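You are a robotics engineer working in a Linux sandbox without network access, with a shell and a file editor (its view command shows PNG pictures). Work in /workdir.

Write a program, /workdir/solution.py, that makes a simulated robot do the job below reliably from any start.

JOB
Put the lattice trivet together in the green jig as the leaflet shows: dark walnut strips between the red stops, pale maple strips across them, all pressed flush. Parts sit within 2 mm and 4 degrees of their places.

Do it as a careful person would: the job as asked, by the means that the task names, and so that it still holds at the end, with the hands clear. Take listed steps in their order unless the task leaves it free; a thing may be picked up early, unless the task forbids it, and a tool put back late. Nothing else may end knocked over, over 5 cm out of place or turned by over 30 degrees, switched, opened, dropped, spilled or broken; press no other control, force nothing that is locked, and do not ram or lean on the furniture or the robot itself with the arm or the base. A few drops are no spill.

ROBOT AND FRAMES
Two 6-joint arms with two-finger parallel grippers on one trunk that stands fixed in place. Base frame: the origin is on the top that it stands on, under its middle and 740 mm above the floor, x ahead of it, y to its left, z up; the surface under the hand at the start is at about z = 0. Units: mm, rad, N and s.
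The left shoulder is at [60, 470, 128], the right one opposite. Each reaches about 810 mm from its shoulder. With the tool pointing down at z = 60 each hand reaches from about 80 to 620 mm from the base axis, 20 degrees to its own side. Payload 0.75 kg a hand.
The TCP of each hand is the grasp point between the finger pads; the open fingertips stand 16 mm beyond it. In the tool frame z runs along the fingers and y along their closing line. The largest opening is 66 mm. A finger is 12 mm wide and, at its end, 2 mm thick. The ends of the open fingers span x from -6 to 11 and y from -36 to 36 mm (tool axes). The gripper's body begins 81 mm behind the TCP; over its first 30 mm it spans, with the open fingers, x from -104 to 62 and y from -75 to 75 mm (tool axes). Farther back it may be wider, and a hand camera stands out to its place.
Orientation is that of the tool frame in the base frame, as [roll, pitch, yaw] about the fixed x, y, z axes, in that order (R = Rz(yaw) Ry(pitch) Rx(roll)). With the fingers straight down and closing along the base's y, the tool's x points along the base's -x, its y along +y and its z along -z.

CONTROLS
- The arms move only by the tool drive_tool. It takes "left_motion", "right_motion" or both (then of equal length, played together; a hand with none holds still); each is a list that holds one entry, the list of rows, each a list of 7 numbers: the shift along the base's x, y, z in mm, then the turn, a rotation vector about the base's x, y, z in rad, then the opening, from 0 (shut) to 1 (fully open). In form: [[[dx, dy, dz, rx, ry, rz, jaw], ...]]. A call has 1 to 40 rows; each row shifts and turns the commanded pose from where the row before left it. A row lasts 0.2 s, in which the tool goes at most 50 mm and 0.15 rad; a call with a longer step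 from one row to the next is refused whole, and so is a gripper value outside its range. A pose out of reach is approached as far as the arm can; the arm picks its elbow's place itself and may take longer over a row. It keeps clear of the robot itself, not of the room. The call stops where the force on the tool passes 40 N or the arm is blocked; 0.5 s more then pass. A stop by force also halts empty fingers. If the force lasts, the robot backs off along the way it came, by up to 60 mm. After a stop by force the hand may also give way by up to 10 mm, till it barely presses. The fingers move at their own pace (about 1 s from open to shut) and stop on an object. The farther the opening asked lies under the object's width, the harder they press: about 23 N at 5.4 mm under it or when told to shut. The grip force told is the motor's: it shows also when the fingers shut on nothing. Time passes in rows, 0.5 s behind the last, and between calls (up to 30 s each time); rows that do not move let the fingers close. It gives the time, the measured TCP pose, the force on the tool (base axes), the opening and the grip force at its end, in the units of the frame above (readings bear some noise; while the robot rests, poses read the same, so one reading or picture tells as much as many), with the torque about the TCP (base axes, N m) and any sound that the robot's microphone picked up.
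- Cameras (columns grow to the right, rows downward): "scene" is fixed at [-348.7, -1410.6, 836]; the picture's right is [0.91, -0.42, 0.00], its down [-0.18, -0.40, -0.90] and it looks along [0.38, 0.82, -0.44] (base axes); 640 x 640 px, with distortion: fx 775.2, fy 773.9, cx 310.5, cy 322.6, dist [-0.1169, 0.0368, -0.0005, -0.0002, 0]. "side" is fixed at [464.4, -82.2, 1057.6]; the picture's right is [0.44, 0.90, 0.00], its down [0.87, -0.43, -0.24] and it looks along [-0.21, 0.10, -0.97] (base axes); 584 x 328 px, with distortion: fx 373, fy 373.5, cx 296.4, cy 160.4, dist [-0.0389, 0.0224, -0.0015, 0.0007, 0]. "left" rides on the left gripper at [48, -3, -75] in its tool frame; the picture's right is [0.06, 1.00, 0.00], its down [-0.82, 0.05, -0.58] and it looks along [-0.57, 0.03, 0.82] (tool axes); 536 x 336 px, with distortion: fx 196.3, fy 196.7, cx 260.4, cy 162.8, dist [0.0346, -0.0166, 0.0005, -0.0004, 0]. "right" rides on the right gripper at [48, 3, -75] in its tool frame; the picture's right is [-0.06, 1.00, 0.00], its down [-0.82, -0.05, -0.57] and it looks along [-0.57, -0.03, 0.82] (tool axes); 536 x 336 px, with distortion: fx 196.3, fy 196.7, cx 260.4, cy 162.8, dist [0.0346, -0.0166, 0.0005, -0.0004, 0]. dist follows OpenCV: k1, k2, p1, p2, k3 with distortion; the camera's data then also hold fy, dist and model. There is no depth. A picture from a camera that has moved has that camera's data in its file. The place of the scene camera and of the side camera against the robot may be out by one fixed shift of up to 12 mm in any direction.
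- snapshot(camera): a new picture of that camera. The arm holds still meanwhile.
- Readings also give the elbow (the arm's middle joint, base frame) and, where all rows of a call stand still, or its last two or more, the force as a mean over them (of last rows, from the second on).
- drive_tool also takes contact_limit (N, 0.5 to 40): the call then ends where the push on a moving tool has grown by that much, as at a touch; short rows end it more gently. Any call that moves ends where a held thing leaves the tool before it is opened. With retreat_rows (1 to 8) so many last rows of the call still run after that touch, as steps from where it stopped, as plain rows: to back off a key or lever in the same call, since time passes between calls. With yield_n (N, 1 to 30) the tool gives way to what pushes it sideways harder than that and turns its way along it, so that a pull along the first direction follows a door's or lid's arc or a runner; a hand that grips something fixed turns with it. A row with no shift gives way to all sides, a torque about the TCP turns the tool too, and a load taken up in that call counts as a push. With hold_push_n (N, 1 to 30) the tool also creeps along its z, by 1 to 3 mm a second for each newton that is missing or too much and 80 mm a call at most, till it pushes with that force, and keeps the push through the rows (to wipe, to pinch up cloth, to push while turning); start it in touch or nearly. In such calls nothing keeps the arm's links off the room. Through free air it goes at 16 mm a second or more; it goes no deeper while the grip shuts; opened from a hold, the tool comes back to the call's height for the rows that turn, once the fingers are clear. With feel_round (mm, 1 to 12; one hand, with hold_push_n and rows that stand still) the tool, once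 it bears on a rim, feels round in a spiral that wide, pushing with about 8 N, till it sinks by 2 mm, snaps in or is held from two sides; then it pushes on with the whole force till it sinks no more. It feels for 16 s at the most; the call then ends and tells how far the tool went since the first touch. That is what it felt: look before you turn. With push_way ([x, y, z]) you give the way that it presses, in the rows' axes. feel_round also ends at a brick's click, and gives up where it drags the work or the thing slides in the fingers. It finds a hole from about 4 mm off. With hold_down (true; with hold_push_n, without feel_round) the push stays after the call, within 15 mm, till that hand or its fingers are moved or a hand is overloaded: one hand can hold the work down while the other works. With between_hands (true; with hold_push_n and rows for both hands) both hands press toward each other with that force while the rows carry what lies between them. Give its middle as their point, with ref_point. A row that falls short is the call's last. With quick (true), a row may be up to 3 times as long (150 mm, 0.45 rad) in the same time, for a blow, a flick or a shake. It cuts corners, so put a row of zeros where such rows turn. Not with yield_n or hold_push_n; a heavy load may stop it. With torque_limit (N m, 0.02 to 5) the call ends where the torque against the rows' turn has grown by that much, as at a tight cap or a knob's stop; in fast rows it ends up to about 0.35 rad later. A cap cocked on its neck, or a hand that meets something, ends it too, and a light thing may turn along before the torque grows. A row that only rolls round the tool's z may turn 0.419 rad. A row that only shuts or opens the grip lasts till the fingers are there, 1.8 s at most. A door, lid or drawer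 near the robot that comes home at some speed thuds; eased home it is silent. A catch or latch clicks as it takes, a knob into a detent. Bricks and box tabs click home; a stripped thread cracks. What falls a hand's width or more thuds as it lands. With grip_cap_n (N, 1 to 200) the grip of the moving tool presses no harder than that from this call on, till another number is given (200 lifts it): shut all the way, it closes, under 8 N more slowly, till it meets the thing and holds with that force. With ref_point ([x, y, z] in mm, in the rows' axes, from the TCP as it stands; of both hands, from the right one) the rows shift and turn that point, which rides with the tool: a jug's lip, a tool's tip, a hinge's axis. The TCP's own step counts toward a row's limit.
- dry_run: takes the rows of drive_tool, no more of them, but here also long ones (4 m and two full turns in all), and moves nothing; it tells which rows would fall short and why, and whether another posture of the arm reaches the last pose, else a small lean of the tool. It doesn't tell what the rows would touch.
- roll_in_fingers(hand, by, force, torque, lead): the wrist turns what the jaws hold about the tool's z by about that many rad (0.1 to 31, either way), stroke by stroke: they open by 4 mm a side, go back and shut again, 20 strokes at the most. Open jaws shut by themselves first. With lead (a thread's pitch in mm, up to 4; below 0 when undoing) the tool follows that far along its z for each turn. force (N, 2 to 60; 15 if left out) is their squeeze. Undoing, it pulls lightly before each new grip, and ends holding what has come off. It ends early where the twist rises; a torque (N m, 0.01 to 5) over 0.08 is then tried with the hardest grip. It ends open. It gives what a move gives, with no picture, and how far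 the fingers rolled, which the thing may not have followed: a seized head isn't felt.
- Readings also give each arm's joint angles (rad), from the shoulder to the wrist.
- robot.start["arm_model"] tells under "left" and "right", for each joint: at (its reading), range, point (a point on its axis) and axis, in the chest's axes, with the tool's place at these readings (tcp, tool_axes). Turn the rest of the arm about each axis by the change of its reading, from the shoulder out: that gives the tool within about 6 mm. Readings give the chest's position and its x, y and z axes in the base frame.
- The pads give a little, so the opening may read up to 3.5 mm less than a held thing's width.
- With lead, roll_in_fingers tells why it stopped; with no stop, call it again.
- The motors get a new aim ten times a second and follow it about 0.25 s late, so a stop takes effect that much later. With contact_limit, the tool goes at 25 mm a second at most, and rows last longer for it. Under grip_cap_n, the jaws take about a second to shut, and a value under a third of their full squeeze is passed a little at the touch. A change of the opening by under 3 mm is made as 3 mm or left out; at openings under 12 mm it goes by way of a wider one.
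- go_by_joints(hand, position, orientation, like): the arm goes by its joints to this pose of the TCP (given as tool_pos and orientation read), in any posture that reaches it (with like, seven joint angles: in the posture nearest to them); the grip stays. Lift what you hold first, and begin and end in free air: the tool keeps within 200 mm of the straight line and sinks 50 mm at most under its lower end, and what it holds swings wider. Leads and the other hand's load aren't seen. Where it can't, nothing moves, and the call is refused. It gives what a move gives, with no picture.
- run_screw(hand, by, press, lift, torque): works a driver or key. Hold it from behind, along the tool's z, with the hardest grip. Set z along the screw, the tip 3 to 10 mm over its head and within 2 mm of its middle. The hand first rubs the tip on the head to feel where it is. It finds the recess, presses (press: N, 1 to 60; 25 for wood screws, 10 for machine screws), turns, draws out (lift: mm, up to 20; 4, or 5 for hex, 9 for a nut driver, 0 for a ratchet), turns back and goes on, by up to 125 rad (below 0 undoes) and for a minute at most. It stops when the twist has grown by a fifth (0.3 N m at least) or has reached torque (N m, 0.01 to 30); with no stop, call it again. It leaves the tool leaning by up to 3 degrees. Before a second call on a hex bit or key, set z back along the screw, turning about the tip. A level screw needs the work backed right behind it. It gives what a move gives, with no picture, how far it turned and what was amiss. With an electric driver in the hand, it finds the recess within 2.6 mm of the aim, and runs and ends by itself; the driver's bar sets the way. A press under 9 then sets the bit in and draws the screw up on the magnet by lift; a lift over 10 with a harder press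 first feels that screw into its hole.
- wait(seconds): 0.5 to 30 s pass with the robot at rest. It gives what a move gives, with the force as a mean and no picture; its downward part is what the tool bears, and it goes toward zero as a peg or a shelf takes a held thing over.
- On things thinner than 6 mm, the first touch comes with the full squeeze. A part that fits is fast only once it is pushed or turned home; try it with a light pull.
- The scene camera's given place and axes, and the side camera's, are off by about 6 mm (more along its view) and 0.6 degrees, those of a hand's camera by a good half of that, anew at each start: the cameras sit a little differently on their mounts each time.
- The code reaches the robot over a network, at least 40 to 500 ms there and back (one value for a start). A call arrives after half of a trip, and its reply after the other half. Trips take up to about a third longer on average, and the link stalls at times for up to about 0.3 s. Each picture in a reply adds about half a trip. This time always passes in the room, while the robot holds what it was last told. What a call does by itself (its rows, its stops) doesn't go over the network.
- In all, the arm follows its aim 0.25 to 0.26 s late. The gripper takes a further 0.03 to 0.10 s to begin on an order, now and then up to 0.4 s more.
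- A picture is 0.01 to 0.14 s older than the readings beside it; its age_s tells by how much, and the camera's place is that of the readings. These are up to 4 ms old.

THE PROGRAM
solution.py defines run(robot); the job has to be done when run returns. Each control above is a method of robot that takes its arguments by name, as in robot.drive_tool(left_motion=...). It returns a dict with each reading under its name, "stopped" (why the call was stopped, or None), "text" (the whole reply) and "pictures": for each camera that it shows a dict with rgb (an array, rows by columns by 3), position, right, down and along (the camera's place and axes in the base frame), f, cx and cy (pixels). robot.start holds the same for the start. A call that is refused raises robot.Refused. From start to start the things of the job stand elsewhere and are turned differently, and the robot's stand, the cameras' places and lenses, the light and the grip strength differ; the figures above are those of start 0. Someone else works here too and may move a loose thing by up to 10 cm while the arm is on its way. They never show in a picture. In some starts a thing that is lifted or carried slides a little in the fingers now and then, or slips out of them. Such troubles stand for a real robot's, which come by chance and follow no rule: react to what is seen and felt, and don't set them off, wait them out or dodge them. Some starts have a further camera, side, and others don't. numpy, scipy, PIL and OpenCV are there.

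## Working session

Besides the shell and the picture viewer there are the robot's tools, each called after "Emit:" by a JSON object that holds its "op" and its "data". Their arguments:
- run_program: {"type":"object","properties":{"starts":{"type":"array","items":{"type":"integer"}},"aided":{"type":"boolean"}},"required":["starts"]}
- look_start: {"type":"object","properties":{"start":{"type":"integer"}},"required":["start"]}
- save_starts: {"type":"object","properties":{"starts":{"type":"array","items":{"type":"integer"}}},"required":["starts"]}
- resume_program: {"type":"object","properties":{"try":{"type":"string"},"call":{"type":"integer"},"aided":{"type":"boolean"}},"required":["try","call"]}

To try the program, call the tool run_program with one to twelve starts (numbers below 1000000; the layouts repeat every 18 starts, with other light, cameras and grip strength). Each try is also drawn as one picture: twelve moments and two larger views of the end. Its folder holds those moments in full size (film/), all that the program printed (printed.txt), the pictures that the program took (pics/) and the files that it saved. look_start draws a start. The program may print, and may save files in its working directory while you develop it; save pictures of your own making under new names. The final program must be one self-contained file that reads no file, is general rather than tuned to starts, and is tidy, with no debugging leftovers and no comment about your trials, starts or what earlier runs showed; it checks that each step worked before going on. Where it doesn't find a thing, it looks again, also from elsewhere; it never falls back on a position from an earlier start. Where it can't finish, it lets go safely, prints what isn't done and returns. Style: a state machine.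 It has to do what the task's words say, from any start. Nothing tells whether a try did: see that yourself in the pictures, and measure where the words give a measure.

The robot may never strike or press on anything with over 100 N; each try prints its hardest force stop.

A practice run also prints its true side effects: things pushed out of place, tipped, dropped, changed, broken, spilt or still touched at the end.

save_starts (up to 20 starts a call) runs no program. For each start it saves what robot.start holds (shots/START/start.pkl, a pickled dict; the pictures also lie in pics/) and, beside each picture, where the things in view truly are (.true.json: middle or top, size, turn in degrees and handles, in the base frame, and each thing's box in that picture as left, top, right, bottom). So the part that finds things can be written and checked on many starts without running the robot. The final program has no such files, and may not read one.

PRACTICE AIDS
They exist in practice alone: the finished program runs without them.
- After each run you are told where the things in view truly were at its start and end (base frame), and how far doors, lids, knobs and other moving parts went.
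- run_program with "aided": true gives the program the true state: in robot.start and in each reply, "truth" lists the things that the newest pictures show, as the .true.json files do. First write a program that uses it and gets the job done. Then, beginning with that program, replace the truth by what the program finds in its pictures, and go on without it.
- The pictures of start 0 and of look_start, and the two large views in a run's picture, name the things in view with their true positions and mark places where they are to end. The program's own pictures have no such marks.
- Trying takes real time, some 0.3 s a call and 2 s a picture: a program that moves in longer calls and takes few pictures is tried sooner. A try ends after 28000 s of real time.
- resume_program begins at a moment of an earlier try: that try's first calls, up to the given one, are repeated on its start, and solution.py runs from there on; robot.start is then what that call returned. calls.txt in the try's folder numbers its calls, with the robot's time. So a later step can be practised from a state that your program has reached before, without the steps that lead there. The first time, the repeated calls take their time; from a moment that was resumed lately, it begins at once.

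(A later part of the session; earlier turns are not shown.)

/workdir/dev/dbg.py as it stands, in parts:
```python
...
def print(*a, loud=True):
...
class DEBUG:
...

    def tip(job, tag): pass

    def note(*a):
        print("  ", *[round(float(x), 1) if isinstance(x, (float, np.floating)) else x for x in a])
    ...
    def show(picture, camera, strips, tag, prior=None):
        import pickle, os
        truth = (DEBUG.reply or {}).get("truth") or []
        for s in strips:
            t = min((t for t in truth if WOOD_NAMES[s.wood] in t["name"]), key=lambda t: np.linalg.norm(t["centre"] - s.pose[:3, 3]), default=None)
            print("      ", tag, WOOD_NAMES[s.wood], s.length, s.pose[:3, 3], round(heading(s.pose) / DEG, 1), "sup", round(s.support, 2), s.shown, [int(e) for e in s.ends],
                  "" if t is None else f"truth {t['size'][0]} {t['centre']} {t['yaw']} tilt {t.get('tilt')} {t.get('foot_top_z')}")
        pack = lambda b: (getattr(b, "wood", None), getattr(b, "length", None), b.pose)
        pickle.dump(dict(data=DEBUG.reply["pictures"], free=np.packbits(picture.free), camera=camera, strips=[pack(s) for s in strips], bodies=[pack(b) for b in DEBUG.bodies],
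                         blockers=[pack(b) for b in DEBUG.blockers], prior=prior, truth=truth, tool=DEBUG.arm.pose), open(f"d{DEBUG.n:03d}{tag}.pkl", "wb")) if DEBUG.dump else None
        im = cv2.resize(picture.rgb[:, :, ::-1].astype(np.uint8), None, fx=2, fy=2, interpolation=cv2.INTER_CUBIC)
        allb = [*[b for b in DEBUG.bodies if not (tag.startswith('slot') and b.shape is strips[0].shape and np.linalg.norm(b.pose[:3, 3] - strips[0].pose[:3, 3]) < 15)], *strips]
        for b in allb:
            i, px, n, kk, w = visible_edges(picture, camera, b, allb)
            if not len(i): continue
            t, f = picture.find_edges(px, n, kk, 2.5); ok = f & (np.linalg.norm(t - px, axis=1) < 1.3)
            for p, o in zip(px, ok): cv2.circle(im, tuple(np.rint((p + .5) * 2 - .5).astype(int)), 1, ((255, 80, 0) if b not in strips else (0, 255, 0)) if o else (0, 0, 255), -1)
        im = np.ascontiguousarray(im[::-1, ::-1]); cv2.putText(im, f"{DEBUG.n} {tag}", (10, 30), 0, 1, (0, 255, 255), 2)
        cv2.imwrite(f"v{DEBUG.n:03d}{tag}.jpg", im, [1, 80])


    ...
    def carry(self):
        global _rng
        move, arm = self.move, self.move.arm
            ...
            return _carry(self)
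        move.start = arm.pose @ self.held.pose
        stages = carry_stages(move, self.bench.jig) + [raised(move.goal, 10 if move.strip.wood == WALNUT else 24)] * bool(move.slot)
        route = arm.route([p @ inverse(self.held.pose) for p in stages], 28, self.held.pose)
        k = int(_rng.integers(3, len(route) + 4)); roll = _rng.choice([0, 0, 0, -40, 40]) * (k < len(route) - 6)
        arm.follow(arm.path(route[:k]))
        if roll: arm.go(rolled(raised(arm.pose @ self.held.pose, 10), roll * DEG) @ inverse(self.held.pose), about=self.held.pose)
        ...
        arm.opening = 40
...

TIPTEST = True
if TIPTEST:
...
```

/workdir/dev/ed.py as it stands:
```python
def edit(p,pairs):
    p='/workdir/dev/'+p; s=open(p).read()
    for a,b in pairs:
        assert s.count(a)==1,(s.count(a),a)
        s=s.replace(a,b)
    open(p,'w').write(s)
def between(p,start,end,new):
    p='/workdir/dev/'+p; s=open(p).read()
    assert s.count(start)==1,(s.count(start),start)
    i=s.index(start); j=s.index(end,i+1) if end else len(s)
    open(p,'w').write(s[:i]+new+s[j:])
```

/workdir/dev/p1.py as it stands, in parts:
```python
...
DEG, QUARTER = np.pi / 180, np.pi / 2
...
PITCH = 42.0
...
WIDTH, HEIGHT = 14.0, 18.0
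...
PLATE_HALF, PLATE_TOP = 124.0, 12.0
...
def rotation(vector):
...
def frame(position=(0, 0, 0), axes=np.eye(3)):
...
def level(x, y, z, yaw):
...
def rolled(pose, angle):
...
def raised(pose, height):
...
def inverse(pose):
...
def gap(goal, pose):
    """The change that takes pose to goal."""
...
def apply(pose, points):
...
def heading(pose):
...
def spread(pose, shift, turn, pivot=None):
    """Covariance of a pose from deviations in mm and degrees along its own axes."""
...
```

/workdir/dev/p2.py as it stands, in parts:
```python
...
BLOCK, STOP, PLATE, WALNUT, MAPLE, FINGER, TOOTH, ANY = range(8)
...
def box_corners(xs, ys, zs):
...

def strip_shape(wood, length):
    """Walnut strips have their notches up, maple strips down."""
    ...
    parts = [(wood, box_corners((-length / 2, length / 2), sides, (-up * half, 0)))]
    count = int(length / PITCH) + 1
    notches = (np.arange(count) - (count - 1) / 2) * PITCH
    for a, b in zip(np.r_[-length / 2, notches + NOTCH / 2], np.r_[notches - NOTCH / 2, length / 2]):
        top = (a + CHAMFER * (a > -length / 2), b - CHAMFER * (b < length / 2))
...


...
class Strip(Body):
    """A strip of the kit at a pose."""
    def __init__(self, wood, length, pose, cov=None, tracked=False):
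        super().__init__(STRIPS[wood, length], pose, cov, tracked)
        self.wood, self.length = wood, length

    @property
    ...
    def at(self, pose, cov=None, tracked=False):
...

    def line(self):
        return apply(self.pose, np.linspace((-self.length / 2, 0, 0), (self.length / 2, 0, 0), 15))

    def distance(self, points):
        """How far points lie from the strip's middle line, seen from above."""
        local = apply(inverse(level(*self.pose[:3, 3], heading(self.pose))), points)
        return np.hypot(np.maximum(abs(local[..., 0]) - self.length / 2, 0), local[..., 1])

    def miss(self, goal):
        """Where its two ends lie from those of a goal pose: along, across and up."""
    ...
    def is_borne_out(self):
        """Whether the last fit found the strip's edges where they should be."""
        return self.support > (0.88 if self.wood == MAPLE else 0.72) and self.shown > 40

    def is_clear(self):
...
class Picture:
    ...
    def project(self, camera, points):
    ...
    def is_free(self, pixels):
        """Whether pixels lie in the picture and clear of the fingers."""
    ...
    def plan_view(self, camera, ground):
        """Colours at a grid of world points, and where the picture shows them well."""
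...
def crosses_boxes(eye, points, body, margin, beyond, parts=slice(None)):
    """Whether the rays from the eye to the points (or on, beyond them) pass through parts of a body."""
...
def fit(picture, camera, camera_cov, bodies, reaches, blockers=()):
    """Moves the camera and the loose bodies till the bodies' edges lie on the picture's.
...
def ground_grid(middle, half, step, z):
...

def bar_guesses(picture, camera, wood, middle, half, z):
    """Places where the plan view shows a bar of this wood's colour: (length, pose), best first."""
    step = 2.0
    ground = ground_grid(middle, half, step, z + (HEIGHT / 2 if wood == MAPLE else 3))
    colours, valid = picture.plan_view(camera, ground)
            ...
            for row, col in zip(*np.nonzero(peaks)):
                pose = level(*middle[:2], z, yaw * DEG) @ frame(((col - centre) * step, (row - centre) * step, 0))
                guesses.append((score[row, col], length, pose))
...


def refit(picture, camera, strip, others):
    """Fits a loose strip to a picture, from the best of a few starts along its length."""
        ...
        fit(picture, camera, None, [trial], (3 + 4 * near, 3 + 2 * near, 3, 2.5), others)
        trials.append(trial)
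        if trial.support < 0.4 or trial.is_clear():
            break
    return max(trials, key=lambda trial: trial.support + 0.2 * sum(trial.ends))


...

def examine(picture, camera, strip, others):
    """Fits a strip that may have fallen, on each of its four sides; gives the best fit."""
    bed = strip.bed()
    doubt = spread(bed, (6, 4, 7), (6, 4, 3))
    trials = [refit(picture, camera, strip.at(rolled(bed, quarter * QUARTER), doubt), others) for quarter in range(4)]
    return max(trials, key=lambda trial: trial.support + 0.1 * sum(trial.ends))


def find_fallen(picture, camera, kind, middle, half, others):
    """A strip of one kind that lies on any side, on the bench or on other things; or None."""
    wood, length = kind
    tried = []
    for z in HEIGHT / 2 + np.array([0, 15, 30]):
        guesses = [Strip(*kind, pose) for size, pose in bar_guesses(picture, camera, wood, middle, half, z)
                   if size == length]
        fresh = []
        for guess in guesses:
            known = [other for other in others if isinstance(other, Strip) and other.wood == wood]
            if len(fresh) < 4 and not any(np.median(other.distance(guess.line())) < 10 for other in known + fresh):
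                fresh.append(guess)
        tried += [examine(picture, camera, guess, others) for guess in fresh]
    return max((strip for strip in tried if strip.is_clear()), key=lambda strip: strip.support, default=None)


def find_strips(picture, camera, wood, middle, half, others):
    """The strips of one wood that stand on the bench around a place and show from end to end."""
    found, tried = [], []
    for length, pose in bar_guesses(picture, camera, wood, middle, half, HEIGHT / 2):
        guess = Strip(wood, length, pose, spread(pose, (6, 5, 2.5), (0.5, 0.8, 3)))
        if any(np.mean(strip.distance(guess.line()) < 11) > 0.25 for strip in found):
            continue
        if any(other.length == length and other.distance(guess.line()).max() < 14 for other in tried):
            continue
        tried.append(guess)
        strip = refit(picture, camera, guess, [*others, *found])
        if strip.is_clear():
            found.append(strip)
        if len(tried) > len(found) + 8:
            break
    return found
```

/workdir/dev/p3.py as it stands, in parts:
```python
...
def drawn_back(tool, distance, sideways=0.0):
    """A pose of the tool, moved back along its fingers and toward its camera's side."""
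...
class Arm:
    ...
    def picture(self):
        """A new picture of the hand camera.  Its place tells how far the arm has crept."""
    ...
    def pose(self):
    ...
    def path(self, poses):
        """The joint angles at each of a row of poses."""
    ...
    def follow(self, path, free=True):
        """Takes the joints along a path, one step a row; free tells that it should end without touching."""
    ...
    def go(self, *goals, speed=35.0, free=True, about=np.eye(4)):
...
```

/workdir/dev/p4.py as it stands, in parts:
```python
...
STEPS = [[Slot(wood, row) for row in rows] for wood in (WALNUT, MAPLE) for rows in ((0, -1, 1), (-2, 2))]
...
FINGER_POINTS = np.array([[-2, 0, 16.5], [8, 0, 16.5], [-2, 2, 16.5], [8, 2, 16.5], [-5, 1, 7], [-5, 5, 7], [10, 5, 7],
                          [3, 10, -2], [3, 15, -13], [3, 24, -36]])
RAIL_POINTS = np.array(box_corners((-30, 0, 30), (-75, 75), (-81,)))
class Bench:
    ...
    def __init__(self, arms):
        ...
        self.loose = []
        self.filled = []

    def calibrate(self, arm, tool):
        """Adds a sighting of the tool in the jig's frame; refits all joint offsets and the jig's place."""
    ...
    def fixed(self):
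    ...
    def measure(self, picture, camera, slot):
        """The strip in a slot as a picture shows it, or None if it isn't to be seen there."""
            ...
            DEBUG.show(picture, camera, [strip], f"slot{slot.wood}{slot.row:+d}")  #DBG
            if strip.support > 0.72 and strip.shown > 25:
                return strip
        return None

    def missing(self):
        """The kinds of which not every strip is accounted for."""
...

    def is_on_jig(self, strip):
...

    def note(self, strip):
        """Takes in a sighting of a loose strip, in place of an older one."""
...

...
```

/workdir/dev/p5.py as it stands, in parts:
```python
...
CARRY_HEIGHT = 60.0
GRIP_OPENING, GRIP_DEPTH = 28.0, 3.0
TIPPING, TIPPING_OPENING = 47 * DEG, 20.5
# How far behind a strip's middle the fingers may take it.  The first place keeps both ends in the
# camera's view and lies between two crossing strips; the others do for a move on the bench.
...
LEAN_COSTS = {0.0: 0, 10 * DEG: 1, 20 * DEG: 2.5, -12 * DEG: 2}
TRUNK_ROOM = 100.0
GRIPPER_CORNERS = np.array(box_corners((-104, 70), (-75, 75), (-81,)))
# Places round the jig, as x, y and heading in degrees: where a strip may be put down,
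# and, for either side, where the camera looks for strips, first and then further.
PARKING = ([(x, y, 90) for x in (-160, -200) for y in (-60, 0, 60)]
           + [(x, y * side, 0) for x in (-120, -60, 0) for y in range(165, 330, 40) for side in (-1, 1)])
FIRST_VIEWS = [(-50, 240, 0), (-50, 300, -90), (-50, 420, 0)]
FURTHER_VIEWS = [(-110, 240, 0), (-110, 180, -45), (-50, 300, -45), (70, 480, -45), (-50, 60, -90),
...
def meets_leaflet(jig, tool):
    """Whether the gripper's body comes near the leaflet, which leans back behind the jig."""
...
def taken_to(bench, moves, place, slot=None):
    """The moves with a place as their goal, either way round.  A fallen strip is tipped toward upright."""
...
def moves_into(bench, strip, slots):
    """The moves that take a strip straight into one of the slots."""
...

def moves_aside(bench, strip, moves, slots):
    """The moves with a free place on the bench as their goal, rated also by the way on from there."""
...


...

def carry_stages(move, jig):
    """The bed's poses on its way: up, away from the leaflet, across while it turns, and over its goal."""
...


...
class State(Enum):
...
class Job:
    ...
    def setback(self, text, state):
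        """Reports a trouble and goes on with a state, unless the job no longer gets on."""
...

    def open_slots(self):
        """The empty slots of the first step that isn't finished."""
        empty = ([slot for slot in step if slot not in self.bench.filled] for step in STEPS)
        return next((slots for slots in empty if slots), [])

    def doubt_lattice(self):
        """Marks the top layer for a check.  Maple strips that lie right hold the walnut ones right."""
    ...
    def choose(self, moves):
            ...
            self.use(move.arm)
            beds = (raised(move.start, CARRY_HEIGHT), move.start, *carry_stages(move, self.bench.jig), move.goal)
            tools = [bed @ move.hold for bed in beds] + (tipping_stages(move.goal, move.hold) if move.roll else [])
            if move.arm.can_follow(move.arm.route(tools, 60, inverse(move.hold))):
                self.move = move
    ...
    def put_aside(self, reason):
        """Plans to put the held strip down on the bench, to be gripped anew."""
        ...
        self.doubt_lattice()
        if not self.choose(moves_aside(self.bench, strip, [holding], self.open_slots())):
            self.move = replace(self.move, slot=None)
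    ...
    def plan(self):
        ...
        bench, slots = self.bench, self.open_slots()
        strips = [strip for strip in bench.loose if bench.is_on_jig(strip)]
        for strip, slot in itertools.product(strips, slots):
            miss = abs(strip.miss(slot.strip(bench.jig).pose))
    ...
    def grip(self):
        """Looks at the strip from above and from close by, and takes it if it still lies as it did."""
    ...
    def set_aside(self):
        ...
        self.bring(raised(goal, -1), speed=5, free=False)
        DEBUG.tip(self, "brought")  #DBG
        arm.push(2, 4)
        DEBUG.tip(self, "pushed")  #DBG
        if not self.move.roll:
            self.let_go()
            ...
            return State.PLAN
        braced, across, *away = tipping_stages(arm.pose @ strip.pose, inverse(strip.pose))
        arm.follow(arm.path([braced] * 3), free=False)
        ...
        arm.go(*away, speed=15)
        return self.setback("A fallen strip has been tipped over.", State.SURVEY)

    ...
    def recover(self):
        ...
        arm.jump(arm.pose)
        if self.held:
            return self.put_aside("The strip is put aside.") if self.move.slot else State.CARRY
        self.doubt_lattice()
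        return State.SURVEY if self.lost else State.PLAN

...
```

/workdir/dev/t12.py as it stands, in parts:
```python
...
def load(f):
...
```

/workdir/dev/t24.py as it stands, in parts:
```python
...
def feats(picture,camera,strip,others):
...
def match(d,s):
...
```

```bash
cd /workdir; cat > dev/t25.py <<'E'
__name__='x'; exec(open('/workdir/dev/t24.py').read().split("if sys.argv")[0])
def job(f):
    d=load(f); out=[]
    for s in d['strips']:
        t=match(d,s)
        if t is None or s.support<0.6: continue
        others=d['bodies']+[b for b in d['blockers'] if np.median(b.distance(s.line()))>10]
        bed=s.bed(); row=[]
        for q in (0,1,2,-1):
            g=s.at(rolled(bed,q*QUARTER),spread(bed,(4,3,3),(3,2,2)))
            r=refit(d['pic'],d['camera'],g,others); F=feats(d['pic'],d['camera'],r,others)
            row.append(np.r_[r.support,sum(r.ends),r.shown,F if F is not None else np.zeros(8)])
        out.append((f[14:-4],s.wood,int(round(t['tilt']/90)),s.roll,np.linalg.norm(s.pose[:3,3]-d['camera'][:3,3]),np.array(row)))
    return out
from multiprocessing import Pool
fs=sorted(glob.glob('/workdir/runs/01[6-9]*/d*tip.pkl')+glob.glob('/workdir/runs/020*/d*tip.pkl')+glob.glob('/workdir/runs/01[5-9]*/d*grip.pkl')+glob.glob('/workdir/runs/020*/d*grip.pkl'))
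print(len(fs))
with Pool(2) as p: R=sum(p.map(job,fs),[])
pickle.dump(R,open('/workdir/tmp/t25.pkl','wb'))
E
time OMP_NUM_THREADS=1 python dev/t25.py; cat > dev/t26.py <<'E'
import pickle,numpy as np
np.set_printoptions(precision=2,suppress=True,linewidth=200)
R=pickle.load(open('/workdir/tmp/t25.pkl','rb'))
for wood in (3,4):
  for tilt in (0,1,2):
    for far in (0,1):
      A=[]
      for f,w,t,roll,dist,row in R:
        if w!=wood or t!=tilt or (dist>200)!=far: continue
        if tilt==1: k=max((1,3),key=lambda k:(row[k,3]-row[k,4])*(1 if (k==1)==(wood==3) else -1))
        else: k=tilt
        r=row[k]
        if r[-1]: A.append(np.r_[r[:2],sorted(r[3:5]),r[5:7].max(),r[7:10]])
      if A: print('wood',wood,'tilt',tilt,'far',far,len(A),' sup ends lo hi noise R/G B/G G/ref'); print(np.percentile(A,[0,5,50,95,100],axis=0).T.round(2).tolist().__repr__().replace(',',''))
E
python dev/t26.py
```

```text
568Traceback (most recent call last):
  File "/workdir/dev/t25.py", line 18, in <module>
    with Pool(2) as p: R=sum(p.map(job,fs),[])
                             ~~~~~^^^^^^^^
    return self._map_async(func, iterable, mapstar, chunksize).get()
           ~~~~~~~~~~~~~~~~~~~~~~~~~~~~~~~~~~~~~~~~~~~~~~~~~~~~~~~^^
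    raise self._value
    put(task)
    ~~~^^^^^^
    self._send_bytes(_ForkingPickler.dumps(obj))
                     ~~~~~~~~~~~~~~~~~~~~~^^^^^
    cls(buf, protocol).dump(obj)
    ~~~~~~~~~~~~~~~~~~~~~~~^^^^^
_pickle.PicklingError: Can't pickle <function job at 0x7fd50be937e0>: import of module 'x' failed

real	0m0.489s
user	0m0.393s
sys	0m0.058s
Traceback (most recent call last):
  File "/workdir/dev/t26.py", line 3, in <module>
    R=pickle.load(open('/workdir/tmp/t25.pkl','rb'))
                  ~~~~^^^^^^^^^^^^^^^^^^^^^^^^^^^^^
FileNotFoundError: [Errno 2] No such file or directory: '/workdir/tmp/t25.pkl'
```

```bash
cd /workdir; sed -i "s/^def job(f):/__name__='__main__'\ndef job(f):/" dev/t25.py; time OMP_NUM_THREADS=1 python dev/t25.py;  python dev/t26.py
```

```text
568
real	0m2.148s
user	0m1.215s
sys	0m0.865s
```

```bash
cd /workdir; sed -i "s/ or s.support<0.6//" dev/t25.py; time OMP_NUM_THREADS=1 python dev/t25.py;  python dev/t26.py
```

```text
568
wood 3 tilt 0 far 0 55  sup ends lo hi noise R/G B/G G/ref
[[0.74 0.82 0.92 0.99 1.0] [1.0 2.0 2.0 2.0 2.0] [0.21 0.42 0.67 1.32 1.37] [0.45 0.51 0.71 1.36 1.4] [0.04 0.05 0.08 0.3 0.5] [1.16 1.19 1.32 1.37 1.42] [0.78 0.8 0.84 0.93 0.97] [0.37 0.38 0.45 0.58 0.61]]
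wood 3 tilt 0 far 1 45  sup ends lo hi noise R/G B/G G/ref
[[0.77 0.78 0.93 0.98 1.0] [1.0 2.0 2.0 2.0 2.0] [0.24 0.41 0.62 1.25 1.28] [0.34 0.46 0.66 1.3 1.33] [0.03 0.03 0.07 0.14 0.19] [1.19 1.21 1.29 1.35 1.37] [0.8 0.82 0.87 0.92 0.94] [0.39 0.4 0.48 0.58 0.58]]
wood 3 tilt 1 far 0 39  sup ends lo hi noise R/G B/G G/ref
[[0.58 0.69 0.8 0.88 0.89] [2.0 2.0 2.0 2.0 2.0] [0.01 0.02 0.04 0.08 0.09] [0.55 0.59 0.85 1.61 1.66] [0.03 0.04 0.07 0.12 0.13] [1.14 1.16 1.32 1.39 1.39] [0.79 0.79 0.85 0.96 0.99] [0.36 0.37 0.43 0.64 0.74]]
wood 3 tilt 1 far 1 82  sup ends lo hi noise R/G B/G G/ref
[[0.66 0.73 0.84 0.94 0.99] [1.0 2.0 2.0 2.0 2.0] [0.01 0.01 0.02 0.04 0.06] [0.24 0.28 0.61 1.53 1.67] [0.02 0.03 0.05 0.07 0.1] [1.15 1.2 1.3 1.37 1.4] [0.79 0.81 0.87 0.95 0.96] [0.36 0.39 0.47 0.61 0.73]]
wood 3 tilt 2 far 0 1  sup ends lo hi noise R/G B/G G/ref
[[0.87 0.87 0.87 0.87 0.87] [2.0 2.0 2.0 2.0 2.0] [0.02 0.02 0.02 0.02 0.02] [0.03 0.03 0.03 0.03 0.03] [0.07 0.07 0.07 0.07 0.07] [1.38 1.38 1.38 1.38 1.38] [0.78 0.78 0.78 0.78 0.78] [0.38 0.38 0.38 0.38 0.38]]
wood 3 tilt 2 far 1 4  sup ends lo hi noise R/G B/G G/ref
[[0.86 0.88 1.0 1.0 1.0] [2.0 2.0 2.0 2.0 2.0] [0.02 0.02 0.02 0.03 0.03] [0.02 0.02 0.02 0.03 0.03] [0.05 0.05 0.05 0.06 0.07] [1.31 1.31 1.32 1.38 1.39] [0.79 0.79 0.83 0.87 0.88] [0.38 0.39 0.47 0.48 0.48]]
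wood 4 tilt 0 far 0 59  sup ends lo hi noise R/G B/G G/ref
[[0.92 1.0 1.0 1.0 1.0] [1.0 2.0 2.0 2.0 2.0] [0.01 0.01 0.02 0.03 0.04] [0.01 0.02 0.03 0.05 0.07] [0.02 0.02 0.04 0.09 0.13] [1.0 1.02 1.05 1.09 1.1] [0.85 0.85 0.9 0.94 0.97] [0.98 0.99 1.1 1.22 1.25]]
wood 4 tilt 0 far 1 37  sup ends lo hi noise R/G B/G G/ref
[[0.97 1.0 1.0 1.0 1.0] [0.0 1.0 2.0 2.0 2.0] [0.0 0.01 0.01 0.02 0.02] [0.01 0.01 0.02 0.03 0.03] [0.01 0.01 0.02 0.05 0.07] [1.0 1.0 1.04 1.07 1.09] [0.86 0.89 0.92 0.95 0.99] [1.04 1.07 1.14 1.24 1.26]]
wood 4 tilt 1 far 0 56  sup ends lo hi noise R/G B/G G/ref
[[0.98 1.0 1.0 1.0 1.0] [0.0 1.0 2.0 2.0 2.0] [0.01 0.01 0.02 0.05 0.06] [0.51 0.66 1.04 1.61 1.65] [0.01 0.02 0.03 0.09 0.11] [1.0 1.0 1.04 1.08 1.09] [0.86 0.88 0.91 0.94 0.99] [0.92 1.0 1.11 1.23 1.24]]
wood 4 tilt 1 far 1 129  sup ends lo hi noise R/G B/G G/ref
[[0.95 1.0 1.0 1.0 1.0] [2.0 2.0 2.0 2.0 2.0] [0.0 0.0 0.01 0.02 0.03] [0.59 0.61 0.84 1.37 1.6] [0.0 0.01 0.02 0.04 0.06] [1.0 1.0 1.01 1.06 1.07] [0.9 0.9 0.94 0.97 1.0] [1.03 1.06 1.16 1.22 1.25]]
wood 4 tilt 2 far 0 4  sup ends lo hi noise R/G B/G G/ref
[[0.8 0.81 0.84 0.85 0.86] [2.0 2.0 2.0 2.0 2.0] [0.32 0.33 0.38 0.5 0.52] [0.45 0.46 0.49 0.54 0.55] [0.03 0.03 0.04 0.09 0.1] [1.04 1.04 1.05 1.07 1.07] [0.89 0.89 0.9 0.9 0.9] [1.02 1.02 1.03 1.05 1.05]]
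wood 4 tilt 2 far 1 12  sup ends lo hi noise R/G B/G G/ref
[[0.91 0.92 0.99 1.0 1.0] [1.0 1.0 2.0 2.0 2.0] [0.23 0.25 0.33 0.47 0.51] [0.24 0.27 0.38 0.51 0.52] [0.02 0.02 0.02 0.05 0.06] [1.01 1.01 1.05 1.06 1.07] [0.89 0.9 0.91 0.93 0.93] [1.06 1.06 1.11 1.18 1.18]]
real	1m9.949s
user	2m15.196s
sys	0m0.975s
```

```bash
cd /workdir; python - <<'E'
exec(open('/workdir/dev/ed.py').read())
edit('p2.py',[
('''def strip_shape(wood, length):''','''def notch_places(length):
    count = int(length / PITCH) + 1
    return (np.arange(count) - (count - 1) / 2) * PITCH


def strip_shape(wood, length):'''),
('''    count = int(length / PITCH) + 1
    notches = (np.arange(count) - (count - 1) / 2) * PITCH
''','''    notches = notch_places(length)
'''),
('''        self.wood, self.length = wood, length
''','''        self.wood, self.length, self.likeness = wood, length, 0.0
'''),
('''        """Whether the last fit found the strip's edges where they should be."""
        return self.support > (0.88 if self.wood == MAPLE else 0.72) and self.shown > 40
''','''        """Whether the last fit found the strip's edges, colour and notches where they should be."""
        enough = (0.85 if self.wood == MAPLE else 0.72) - 0.1 * bool(self.roll)
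        return self.support > enough and self.shown > 40 and self.likeness > 0.3
'''),
('''    def line(self):
        return apply(self.pose, np.linspace((-self.length / 2, 0, 0), (self.length / 2, 0, 0), 15))
''','''    def line(self):
        return apply(self.pose, np.linspace((-self.length / 2, 0, 0), (self.length / 2, 0, 0), 15))

    def section(self):
        """Its width and height as it lies."""
        return (HEIGHT, WIDTH) if self.roll % 2 else (WIDTH, HEIGHT)
'''),
('''def refit(picture, camera, strip, others):''','''def likeness(picture, camera, strip, others):
    """From 0 to 1: how well the two halves of a strip's upper face show its wood and its notches."""
    wide, high = strip.section()
    bed = rolled(strip.pose, -strip.roll * QUARTER)
    in_notch, beside = [-5, -2.5, 0, 2.5, 5], [-16, -13, -11, 11, 13, 16]
    notch, y, offset = np.meshgrid(notch_places(strip.length), (-0.27 * wide, 0.27 * wide), in_notch + beside,
                                   indexing="ij")
    points = apply(bed, np.c_[(notch + offset).ravel(), y.ravel(), np.full(y.size, high / 2)])
    pixels = picture.project(camera, points)
    seen = picture.is_free(pixels)
    for other in others:
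        seen &= ~crosses_boxes(camera[:3, 3], points, other, 0, False)
    colours = picture.colours(pixels[None]).reshape(*y.shape, 3)[seen.reshape(y.shape).all((1, 2))] + 1
    if not len(colours):
        return 0.0
    notches, wood = np.split(colours, [len(in_notch)], axis=2)
    red, green, _ = np.median(wood, axis=(0, 1, 2))
    pale = green > 0.85 * np.percentile(picture.rgb[picture.free > 0, 1], 80)
    if pale != (strip.wood == MAPLE) or (red > 1.14 * green if pale else red < 1.1 * green):
        return 0.0
    change = np.log(notches / np.median(wood, axis=2, keepdims=True))
    contrast = np.median(np.hypot(change.mean(3), 2 * change.std(3)).max(2), axis=0)
    _, across, up = (1 if strip.wood == WALNUT else -1) * strip.pose[:3, 2] @ bed[:3, :3]
    expected = up + across * np.array([-1, 1]) > 0.5
    return float(1 - abs(contrast / max(contrast.max(), 0.3) - expected).max())


def at_rest(strip, others):
    """A strip's bed, let down from above till it lies on the bench or on other things."""
    ground, slopes = level(*strip.pose[:2, 3], 0, heading(strip.pose)), np.linspace(-0.3, 0.3, 61)
    x, z = np.linspace(-0.49, 0.49, 28) * strip.length, np.arange(1.5, 48, 3)
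    points = apply(ground, list(itertools.product(x, (-4, 4), z)))
    covered = np.any([crosses_boxes(apply(ground, (0, 0, 1e5)), points, other, 0, False) for other in others], axis=0)
    heights = 3 * covered.reshape(len(x), 2, -1).sum(2).max(1)
    middles = (heights - slopes[:, None] * x).max(1)
    best = (middles + abs(slopes)).argmin()
    return ground @ frame((0, 0, middles[best] + HEIGHT / 2), rotation((0, -np.arctan(slopes[best]), 0)))


def refit(picture, camera, strip, others):'''),
('''        trials.append(trial)
        if trial.support < 0.4 or trial.is_clear():
            break
    return max(trials, key=lambda trial: trial.support + 0.2 * sum(trial.ends))
''','''        trial.likeness = likeness(picture, camera, trial, others)
        trials.append(trial)
        if trial.support < 0.4 or trial.is_clear():
            break
    return max(trials, key=lambda trial: trial.is_borne_out() + trial.support + 0.2 * sum(trial.ends))
'''),
])
between('p2.py','def examine(',None,'''def examine(picture, camera, strip, others):
    """Fits a strip that may have fallen, on each of its four sides; gives the best fit."""
    trials = []
    for quarter in range(4):
        guess = strip.at(rolled(strip.pose, quarter * QUARTER), spread(strip.pose, (6, 5, 3.5), (4, 2.5, 3)))
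        trials.append(refit(picture, camera, guess, others))
        if trials[-1].support < 0.3 or trials[-1].is_clear() and trials[-1].likeness > 0.7:
            break
    return max(trials, key=lambda trial: trial.is_clear() + trial.support + trial.likeness)


def coincides(camera, strip, others):
    """Whether a strip would show where a known strip of its wood does."""
    alike = [other for other in others if isinstance(other, Strip) and other.wood == strip.wood]
    hits = [crosses_boxes(camera[:3, 3], strip.line(), other, 2, True) for other in alike]
    return any(hit.mean() > 0.3 for hit in hits) or np.mean(np.any(hits, axis=0)) > 0.7


def find_strips(picture, camera, wood, others, fallen):
    """The further strips of one wood that a picture shows from end to end.

    They stand on the bench or, if they may have fallen, lie on any side and on any of the others.
    """
    found = []
    for z in HEIGHT / 2 + np.array([0, 15, 30] if fallen else [0]):
        tried, failures = [], 0
        for length, pose in bar_guesses(picture, camera, wood, z):
            guess, known = Strip(wood, length, pose), [*others, *found]
            if any(other.length == length and other.distance(guess.line()).max() < 14 for other in tried):
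                continue
            tried.append(guess)
            if coincides(camera, guess, known) or abs((bed := at_rest(guess, known))[2, 3] - z) > 9:
                continue
            if fallen:
                strip = examine(picture, camera, guess.at(bed), known)
            else:
                strip = refit(picture, camera, guess.at(pose, spread(pose, (6, 5, 2.5), (0.5, 0.8, 3))), known)
            if strip.is_clear() and abs(strip.miss(at_rest(strip, known))[:, 2]).max() < 11:
                found.append(strip)
            elif (failures := failures + 1) > 7:
                break
    return found
''')
edit('p2.py',[("def bar_guesses(picture, camera, wood, middle, half, z):","def bar_guesses(picture, camera, wood, z):"),
("""    step = 2.0
    ground = ground_grid(middle, half, step, z +""","""    step, middle = 2.0, camera[:2, 3] + 200 * camera[:2, 2]
    ground = ground_grid(middle, 280, step, z +"""),("level(*middle[:2], z, yaw * DEG)","level(*middle, z, yaw * DEG)")])
between('p4.py','    def note(self, strip):',None,'''    def is_contradicted(self, picture, camera, strip):
        """Whether a picture shows that a loose strip doesn't lie as it is thought to."""
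        others = [body for body in self.fixed() + self.loose if body is not strip]
        _, shown = picture.plan_view(camera, strip.line()[None])
        if shown.mean() < 0.7:
            return False
        fitted = refit(picture, camera, strip.at(strip.pose, spread(strip.bed(), 5, (2, 1.5, 2))), others)
        return fitted.shown > 60 and (fitted.support < 0.45 or shown.all() and not fitted.is_borne_out())

    def is_on_leaflet(self, camera, strip):
        """Whether what was taken for a strip is a part of the leaflet."""
        (x, y, _), (eye_x, eye_y, _) = apply(inverse(self.jig), [strip.pose[:3, 3], camera[:3, 3]])
        return x > PLATE_HALF and abs(np.interp(PLATE_HALF, (eye_x, x), (eye_y, y))) < 230

    def spot(self, picture, camera, fallen):
        """Brings the list of loose strips up to date by a picture; looks for fallen ones too, if asked."""
        self.loose = [strip for strip in self.loose if not self.is_contradicted(picture, camera, strip)]
        before = list(self.loose)  #DBG
        for slot in self.open_slots() if fallen else ():
            strip = self.measure(picture, camera, slot) if slot.kind in self.missing() else None
            if strip and not coincides(camera, strip, self.loose):
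                self.loose.append(strip.at(strip.pose))
        for wood in {wood for wood, _ in self.missing()}:
            strips = find_strips(picture, camera, wood, self.fixed() + self.loose, fallen)
            self.loose += [strip for strip in strips if not self.is_on_leaflet(camera, strip)]
        DEBUG.show(picture, camera, [s for s in self.loose if s not in before], "spot")  #DBG

    def clashes(self, tool, opening, strip):
        """How many points of the gripper come down on something other than this strip."""
        fingers = [(FINGER_POINTS + (0, width / 2, 0)) * (1, side, 1)
                   for side in (-1, 1) for width in (WIDTH + 2, opening)]
        points, above = apply(tool, np.concatenate([*fingers, RAIL_POINTS])), tool[:3, 3] + (0, 0, 1e5)
        others = [body for body in self.fixed() + self.loose if body is not strip]
        return (sum(crosses_boxes(above, points, body, 1.0, False).sum() for body in others)
                + (apply(tool, RAIL_POINTS)[:, 2] < 7).sum())
''')
edit('p4.py',[("""            if strip.support > 0.72 and strip.shown > 25:
""","""            if strip.support > 0.72 and strip.shown > 25 and likeness(picture, camera, strip, others) > 0.3:
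"""),
("""    def missing(self):""",'''    def open_slots(self):
        """The empty slots of the first step that isn't finished."""
        empty = ([slot for slot in step if slot not in self.filled] for step in STEPS)
        return next((slots for slots in empty if slots), [])

    def missing(self):'''),
("""        self.filled = []
""","""        self.filled = []
        self.barred = []        # places where putting a strip down has failed
""")])
between('p5.py','    def open_slots(self):','    def doubt_lattice','')
s=open('/workdir/dev/p5.py').read().replace('self.open_slots()','self.bench.open_slots()'); open('/workdir/dev/p5.py','w').write(s)
between('p5.py','TIPPING, TIPPING_OPENING','# How far behind','''# A fallen strip is set on its edge at this roll and pushed over: opening, way sideways and way up, stage by stage.
TIPPING = 53 * DEG
TIPPING_STROKE = ((0, 6, -4), (21, 15, -4), (27, 25, 2))
''')
between('p5.py','TRUNK_ROOM = ','FIRST_VIEWS = ','''GRIPPER_CORNERS = np.array(box_corners((-104, 70), (-75, 75), (-81,)))
# Places round the jig, as x, y and heading in degrees: where a strip may be put down,
# and, for either side, where the camera looks for strips, first and then further.
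PARKING = [*itertools.product(range(-240, -40, 40), range(-300, 301, 60), [90]),
           *itertools.product((-120, -60, 0), (*range(-365, -160, 40), *range(165, 370, 40)), [0])]
''')
between('p5.py','def moves_aside(','def carry_stages','''def is_free_place(bench, parked, strip):
    """Whether a strip may be parked there: clear of the jig, the robot and the other strips."""
    line = parked.line()
    return (abs(apply(inverse(bench.jig), line)[:, :2]).max(1).min() > PLATE_HALF + 30 and line[:, 0].min() > 30
            and parked.distance(np.zeros(3)) > 100 and all(parked.distance(arm.shoulder) > 140 for arm in bench.arms)
            and all(other is strip or other.distance(line).min() > 35 for other in bench.loose)
            and all(parked.distance(place) > 30 for place in bench.barred))


def moves_aside(bench, strip, moves, slots):
    """The moves with a free place on the bench as their goal, rated also by the way on from there."""
    found = []
    for x, y, yaw in PARKING:
        parked = strip.at(bench.jig @ level(x, y, HEIGHT / 2 - PLATE_TOP, yaw * DEG))
        if is_free_place(bench, parked, strip):
            onward = min((move.cost for move in moves_into(bench, parked, slots)), default=50)
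            found += [replace(move, cost=move.cost + onward + 7) for move in taken_to(bench, moves, parked.pose)]
    return found


def tipping_stages(goal, hold):
    """The tool's poses after it has set a strip on its edge: the stroke, then back and upright."""
    stroke = [frame(np.r_[way * goal[:2, 2] / np.sin(TIPPING), up]) @ goal @ hold for _, way, up in TIPPING_STROKE]
    return [*stroke, drawn_back(stroke[-1], 35), level(*goal[:2, 3], 70, heading(goal)) @ hold]


def has_room(bench, move):
    """Whether the leaning hand stays clear of other things while it tips a strip over."""
    tools = [move.goal @ move.hold, raised(tipping_stages(move.goal, move.hold)[2], -2)] if move.roll else []
    return not any(bench.clashes(tool, GRIP_OPENING, move.strip) or meets_leaflet(bench.jig, tool) for tool in tools)


''')
edit('p5.py',[("""            beds = (raised(move.start, CARRY_HEIGHT), move.start, *carry_stages(move, self.bench.jig), move.goal)
            tools = [bed @ move.hold for bed in beds] + (tipping_stages(move.goal, move.hold) if move.roll else [])
""","""            stages = carry_stages(move, self.bench.jig)
            tools = [bed @ move.hold for bed in (stages[0], move.start, *stages, move.goal)]
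            tools += tipping_stages(move.goal, move.hold) if move.roll else []
"""),
("""        strips = [strip for strip in bench.loose if bench.is_on_jig(strip)]
""","""        strips = [strip for strip in bench.loose if bench.is_on_jig(strip) or strip.pose[2, 3] > HEIGHT / 2 + 5]
        strips = [strip for strip in strips if strip.pose[2, 3] > max(other.pose[2, 3] for other in strips) - 7]
"""),
("""        if self.held:
            return self.put_aside("The strip is put aside.") if self.move.slot else State.CARRY
""","""        if self.held:
            self.bench.barred.append(self.move.goal[:3, 3])
            return self.put_aside("The strip is put aside.")
"""),
("""        DEBUG.tip(self, "brought")  #DBG
""",""),("""        DEBUG.tip(self, "pushed")  #DBG
""",""),
])
between('p5.py','        braced, across, *away','        return self.setback("A fallen strip','''        *stroke, back, upright = tipping_stages(arm.pose @ strip.pose, inverse(strip.pose))
        self.held, self.lost = None, strip.at(goal)
        for tool, (opening, _, _) in zip(stroke, TIPPING_STROKE):
            arm.opening = opening
            arm.follow(arm.path([tool] * 3), free=False)
            DEBUG.note("tip", gap(arm.pose, tool)[:3], "F", arm.force)  #DBG
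        arm.go(back, upright, speed=15)
''')
between('dbg.py','TIPTEST = True',None,'')
edit('dbg.py',[('    def tip(job, tag): pass\n\n',''),('s.shown, [int(e)','s.shown, "roll", s.roll, "like", round(s.likeness, 2), [int(e)')])
E
cat dev/t23.py; cat dev/t20.py | head -30
```

```text
__name__='x'; exec(open('/workdir/dev/t20.py').read())
for s in range(18):
    job,strips=world(s); b=job.bench; b.loose=strips; out=[]; t=time.time()
    job.choose=lambda moves: (setattr(job,'move',min(moves,key=lambda m:m.cost)) or True) if moves else False
    for k in range(16):
        st=job.plan()
        if st is not State.GRIP: break
        m=job.move; b.loose.remove(m.strip); out.append(f'{m.arm.hand[0]}{m.cost:.0f}'+('' if m.slot else '*'))
        if m.slot: b.filled.append(m.slot)
        else: b.loose.append(m.strip.at(m.goal))
    print(s,st.name,len(strips),' '.join(out),round(time.time()-t,1))
exec(open('/workdir/dev/util.py').read().replace("os.path.dirname(os.path.abspath(__file__))","'/workdir/dev'"))
import json,glob
class R: pass
def world(s):
    r=R(); r.start=pickle.load(open(f'/workdir/shots/{s}/start.pkl','rb'))
    job=Job(r)
    for arm in job.arms:
        pic=Picture(r.start['pictures'][arm.hand]); arm.mount=find_mount(pic,arm.read_mount,arm.width); pic.hide_fingers(arm.mount,arm.width); arm.pic=pic
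        job.bench.sight_jig(arm,pic)
    ts={}
    for f in glob.glob(f'/workdir/shots/{s}/pics/*.true.json'):
        d=json.load(open(f)); d=d if isinstance(d,list) else d.get('things',d)
        for t in d:
            if 'strip' in t['name']: ts[tuple(t['centre'])]=Strip(WALNUT if 'walnut' in t['name'] else MAPLE, LONG if 'long' in t['name'] else SHORT, level(*t['centre'],t['yaw']*DEG))
    return job,list(ts.values())
if __name__=='__main__':
    out={}
    for s in range(18):
        job,strips=world(s); out[s]=job.bench.jig
        print(s,job.bench.jig[:2,3].round(),round(heading(job.bench.jig)/DEG,1),[ (str(sl)[:7]+str(sl)[-2:],round(min([c+effort(a,g@fingers_at(frame((-al,0,-1)),le),job.bench.jig) for a in job.arms for al,le,c in GRIPS[sl.length][:4] for g in (sl.strip(job.bench.jig).pose,sl.strip(job.bench.jig).pose@HALF_TURN)]),1)) for st in STEPS for sl in st if sl.row in (2,1,-2)])
    pickle.dump(out,open('/workdir/tmp/jigs.pkl','wb'))
```

```bash
cd /workdir; ls dev; cat dev/build.sh; wc -l dev/p*.py dev/dbg.py; cat dev/p1.py
```

```text
an1.py
build.sh
cal0.py
cal1.py
cases.pkl
crop.py
dbg.py
ed.py
fing.pkl
fing.py
jigobs.pkl
kin.py
lg.sh
old
p1.py
p2.py
p3.py
p4.py
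p5.py
probe1.py
probe2.py
probe3.py
t1.py
t10.py
t11.py
t12.py
t13.py
t2.py
t20.py
t21.py
t22.py
t23.py
t24.py
t25.py
t26.py
t3.py
t4.py
t5.py
t6.py
t7.py
t8.py
t9.py
tips.sh
util.py
zoom.py
#!/bin/bash
cd /workdir/dev
if [ "$1" = final ]; then cat p1.py p2.py p3.py p4.py p5.py | grep -v '#DBG' > ../solution.py
else cat p1.py p2.py p3.py p4.py p5.py dbg.py > ../solution.py; fi
python -m py_compile ../solution.py && wc -l ../solution.py
   96 dev/p1.py
  601 dev/p2.py
  229 dev/p3.py
  167 dev/p4.py
  592 dev/p5.py
   31 dev/probe1.py
   25 dev/probe2.py
   24 dev/probe3.py
   85 dev/dbg.py
 1850 total
"""Assembles the lattice trivet in its jig.

The arms are soft and their readings are off, so every fine move is closed over
the hand cameras: edge models of the jig, the strips and the fingertips are
fitted to the pictures.  A state machine (class Job) takes each strip through
finding, gripping, carrying, seating, pressing and checking.

Units are mm, rad and N.  Poses are 4 x 4 matrices; a small change of a pose is
a shift and a rotation vector about the pose's own origin, in world axes.
"""
import itertools
from contextlib import suppress
from dataclasses import dataclass, replace
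from enum import Enum, auto

import cv2
import numpy as np
from scipy.spatial import ConvexHull
from scipy.spatial.transform import Rotation

DEG, QUARTER = np.pi / 180, np.pi / 2

# The kit.  A strip's frame lies in its middle: x along it, z up as it is built in.
PITCH = 42.0
LONG, SHORT = 208.0, 124.0
WIDTH, HEIGHT = 14.0, 18.0
NOTCH, CHAMFER = 14.4, 1.5
# The jig's frame lies in the middle of its plate's top, y along the walnut strips.
PLATE_HALF, PLATE_TOP = 124.0, 12.0
BLOCK_HALF, BLOCK_TOP = 13.7, 3.7

# The gripper: opening and the middle of the fingers' ends in the tool frame.
FULL_OPENING = 66.0
TIP = np.array([3.0, 0.0, 16.5])


# ---------------------------------------------------------------- poses

def rotation(vector):
    return cv2.Rodrigues(np.asarray(vector, float))[0]


def frame(position=(0, 0, 0), axes=np.eye(3)):
    pose = np.eye(4)
    pose[:3, :3], pose[:3, 3] = axes, position
    return pose


def level(x, y, z, yaw):
    return frame((x, y, z), rotation((0, 0, yaw)))


def rolled(pose, angle):
    return pose @ frame(axes=rotation((angle, 0, 0)))


def raised(pose, height):
    return frame((0, 0, height)) @ pose


def inverse(pose):
    return frame(-pose[:3, :3].T @ pose[:3, 3], pose[:3, :3].T)


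def moved(pose, change):
    return frame(pose[:3, 3] + change[:3], rotation(change[3:]) @ pose[:3, :3])


def gap(goal, pose):
    """The change that takes pose to goal."""
    turn = Rotation.from_matrix(goal[:3, :3] @ pose[:3, :3].T).as_rotvec()
    return np.r_[goal[:3, 3] - pose[:3, 3], turn]


def apply(pose, points):
    return np.asarray(points, float) @ pose[:3, :3].T + pose[:3, 3]


def heading(pose):
    return np.arctan2(pose[1, 0], pose[0, 0])


def wrap(angle, period=2 * np.pi):
    return (angle + period / 2) % period - period / 2


def spread(pose, shift, turn, pivot=None):
    """Covariance of a pose from deviations in mm and degrees along its own axes."""
    axes = np.kron(np.eye(2), pose[:3, :3])
    if pivot is not None:
        axes[:3, 3:] = np.cross(pose[:3, :3].T, pose[:3, 3] - pivot).T
    sigma = np.r_[np.broadcast_to(shift, 3), np.broadcast_to(turn, 3) * DEG]
    return axes @ np.diag(sigma ** 2) @ axes.T


HALF_TURN = level(0, 0, 0, np.pi)
```

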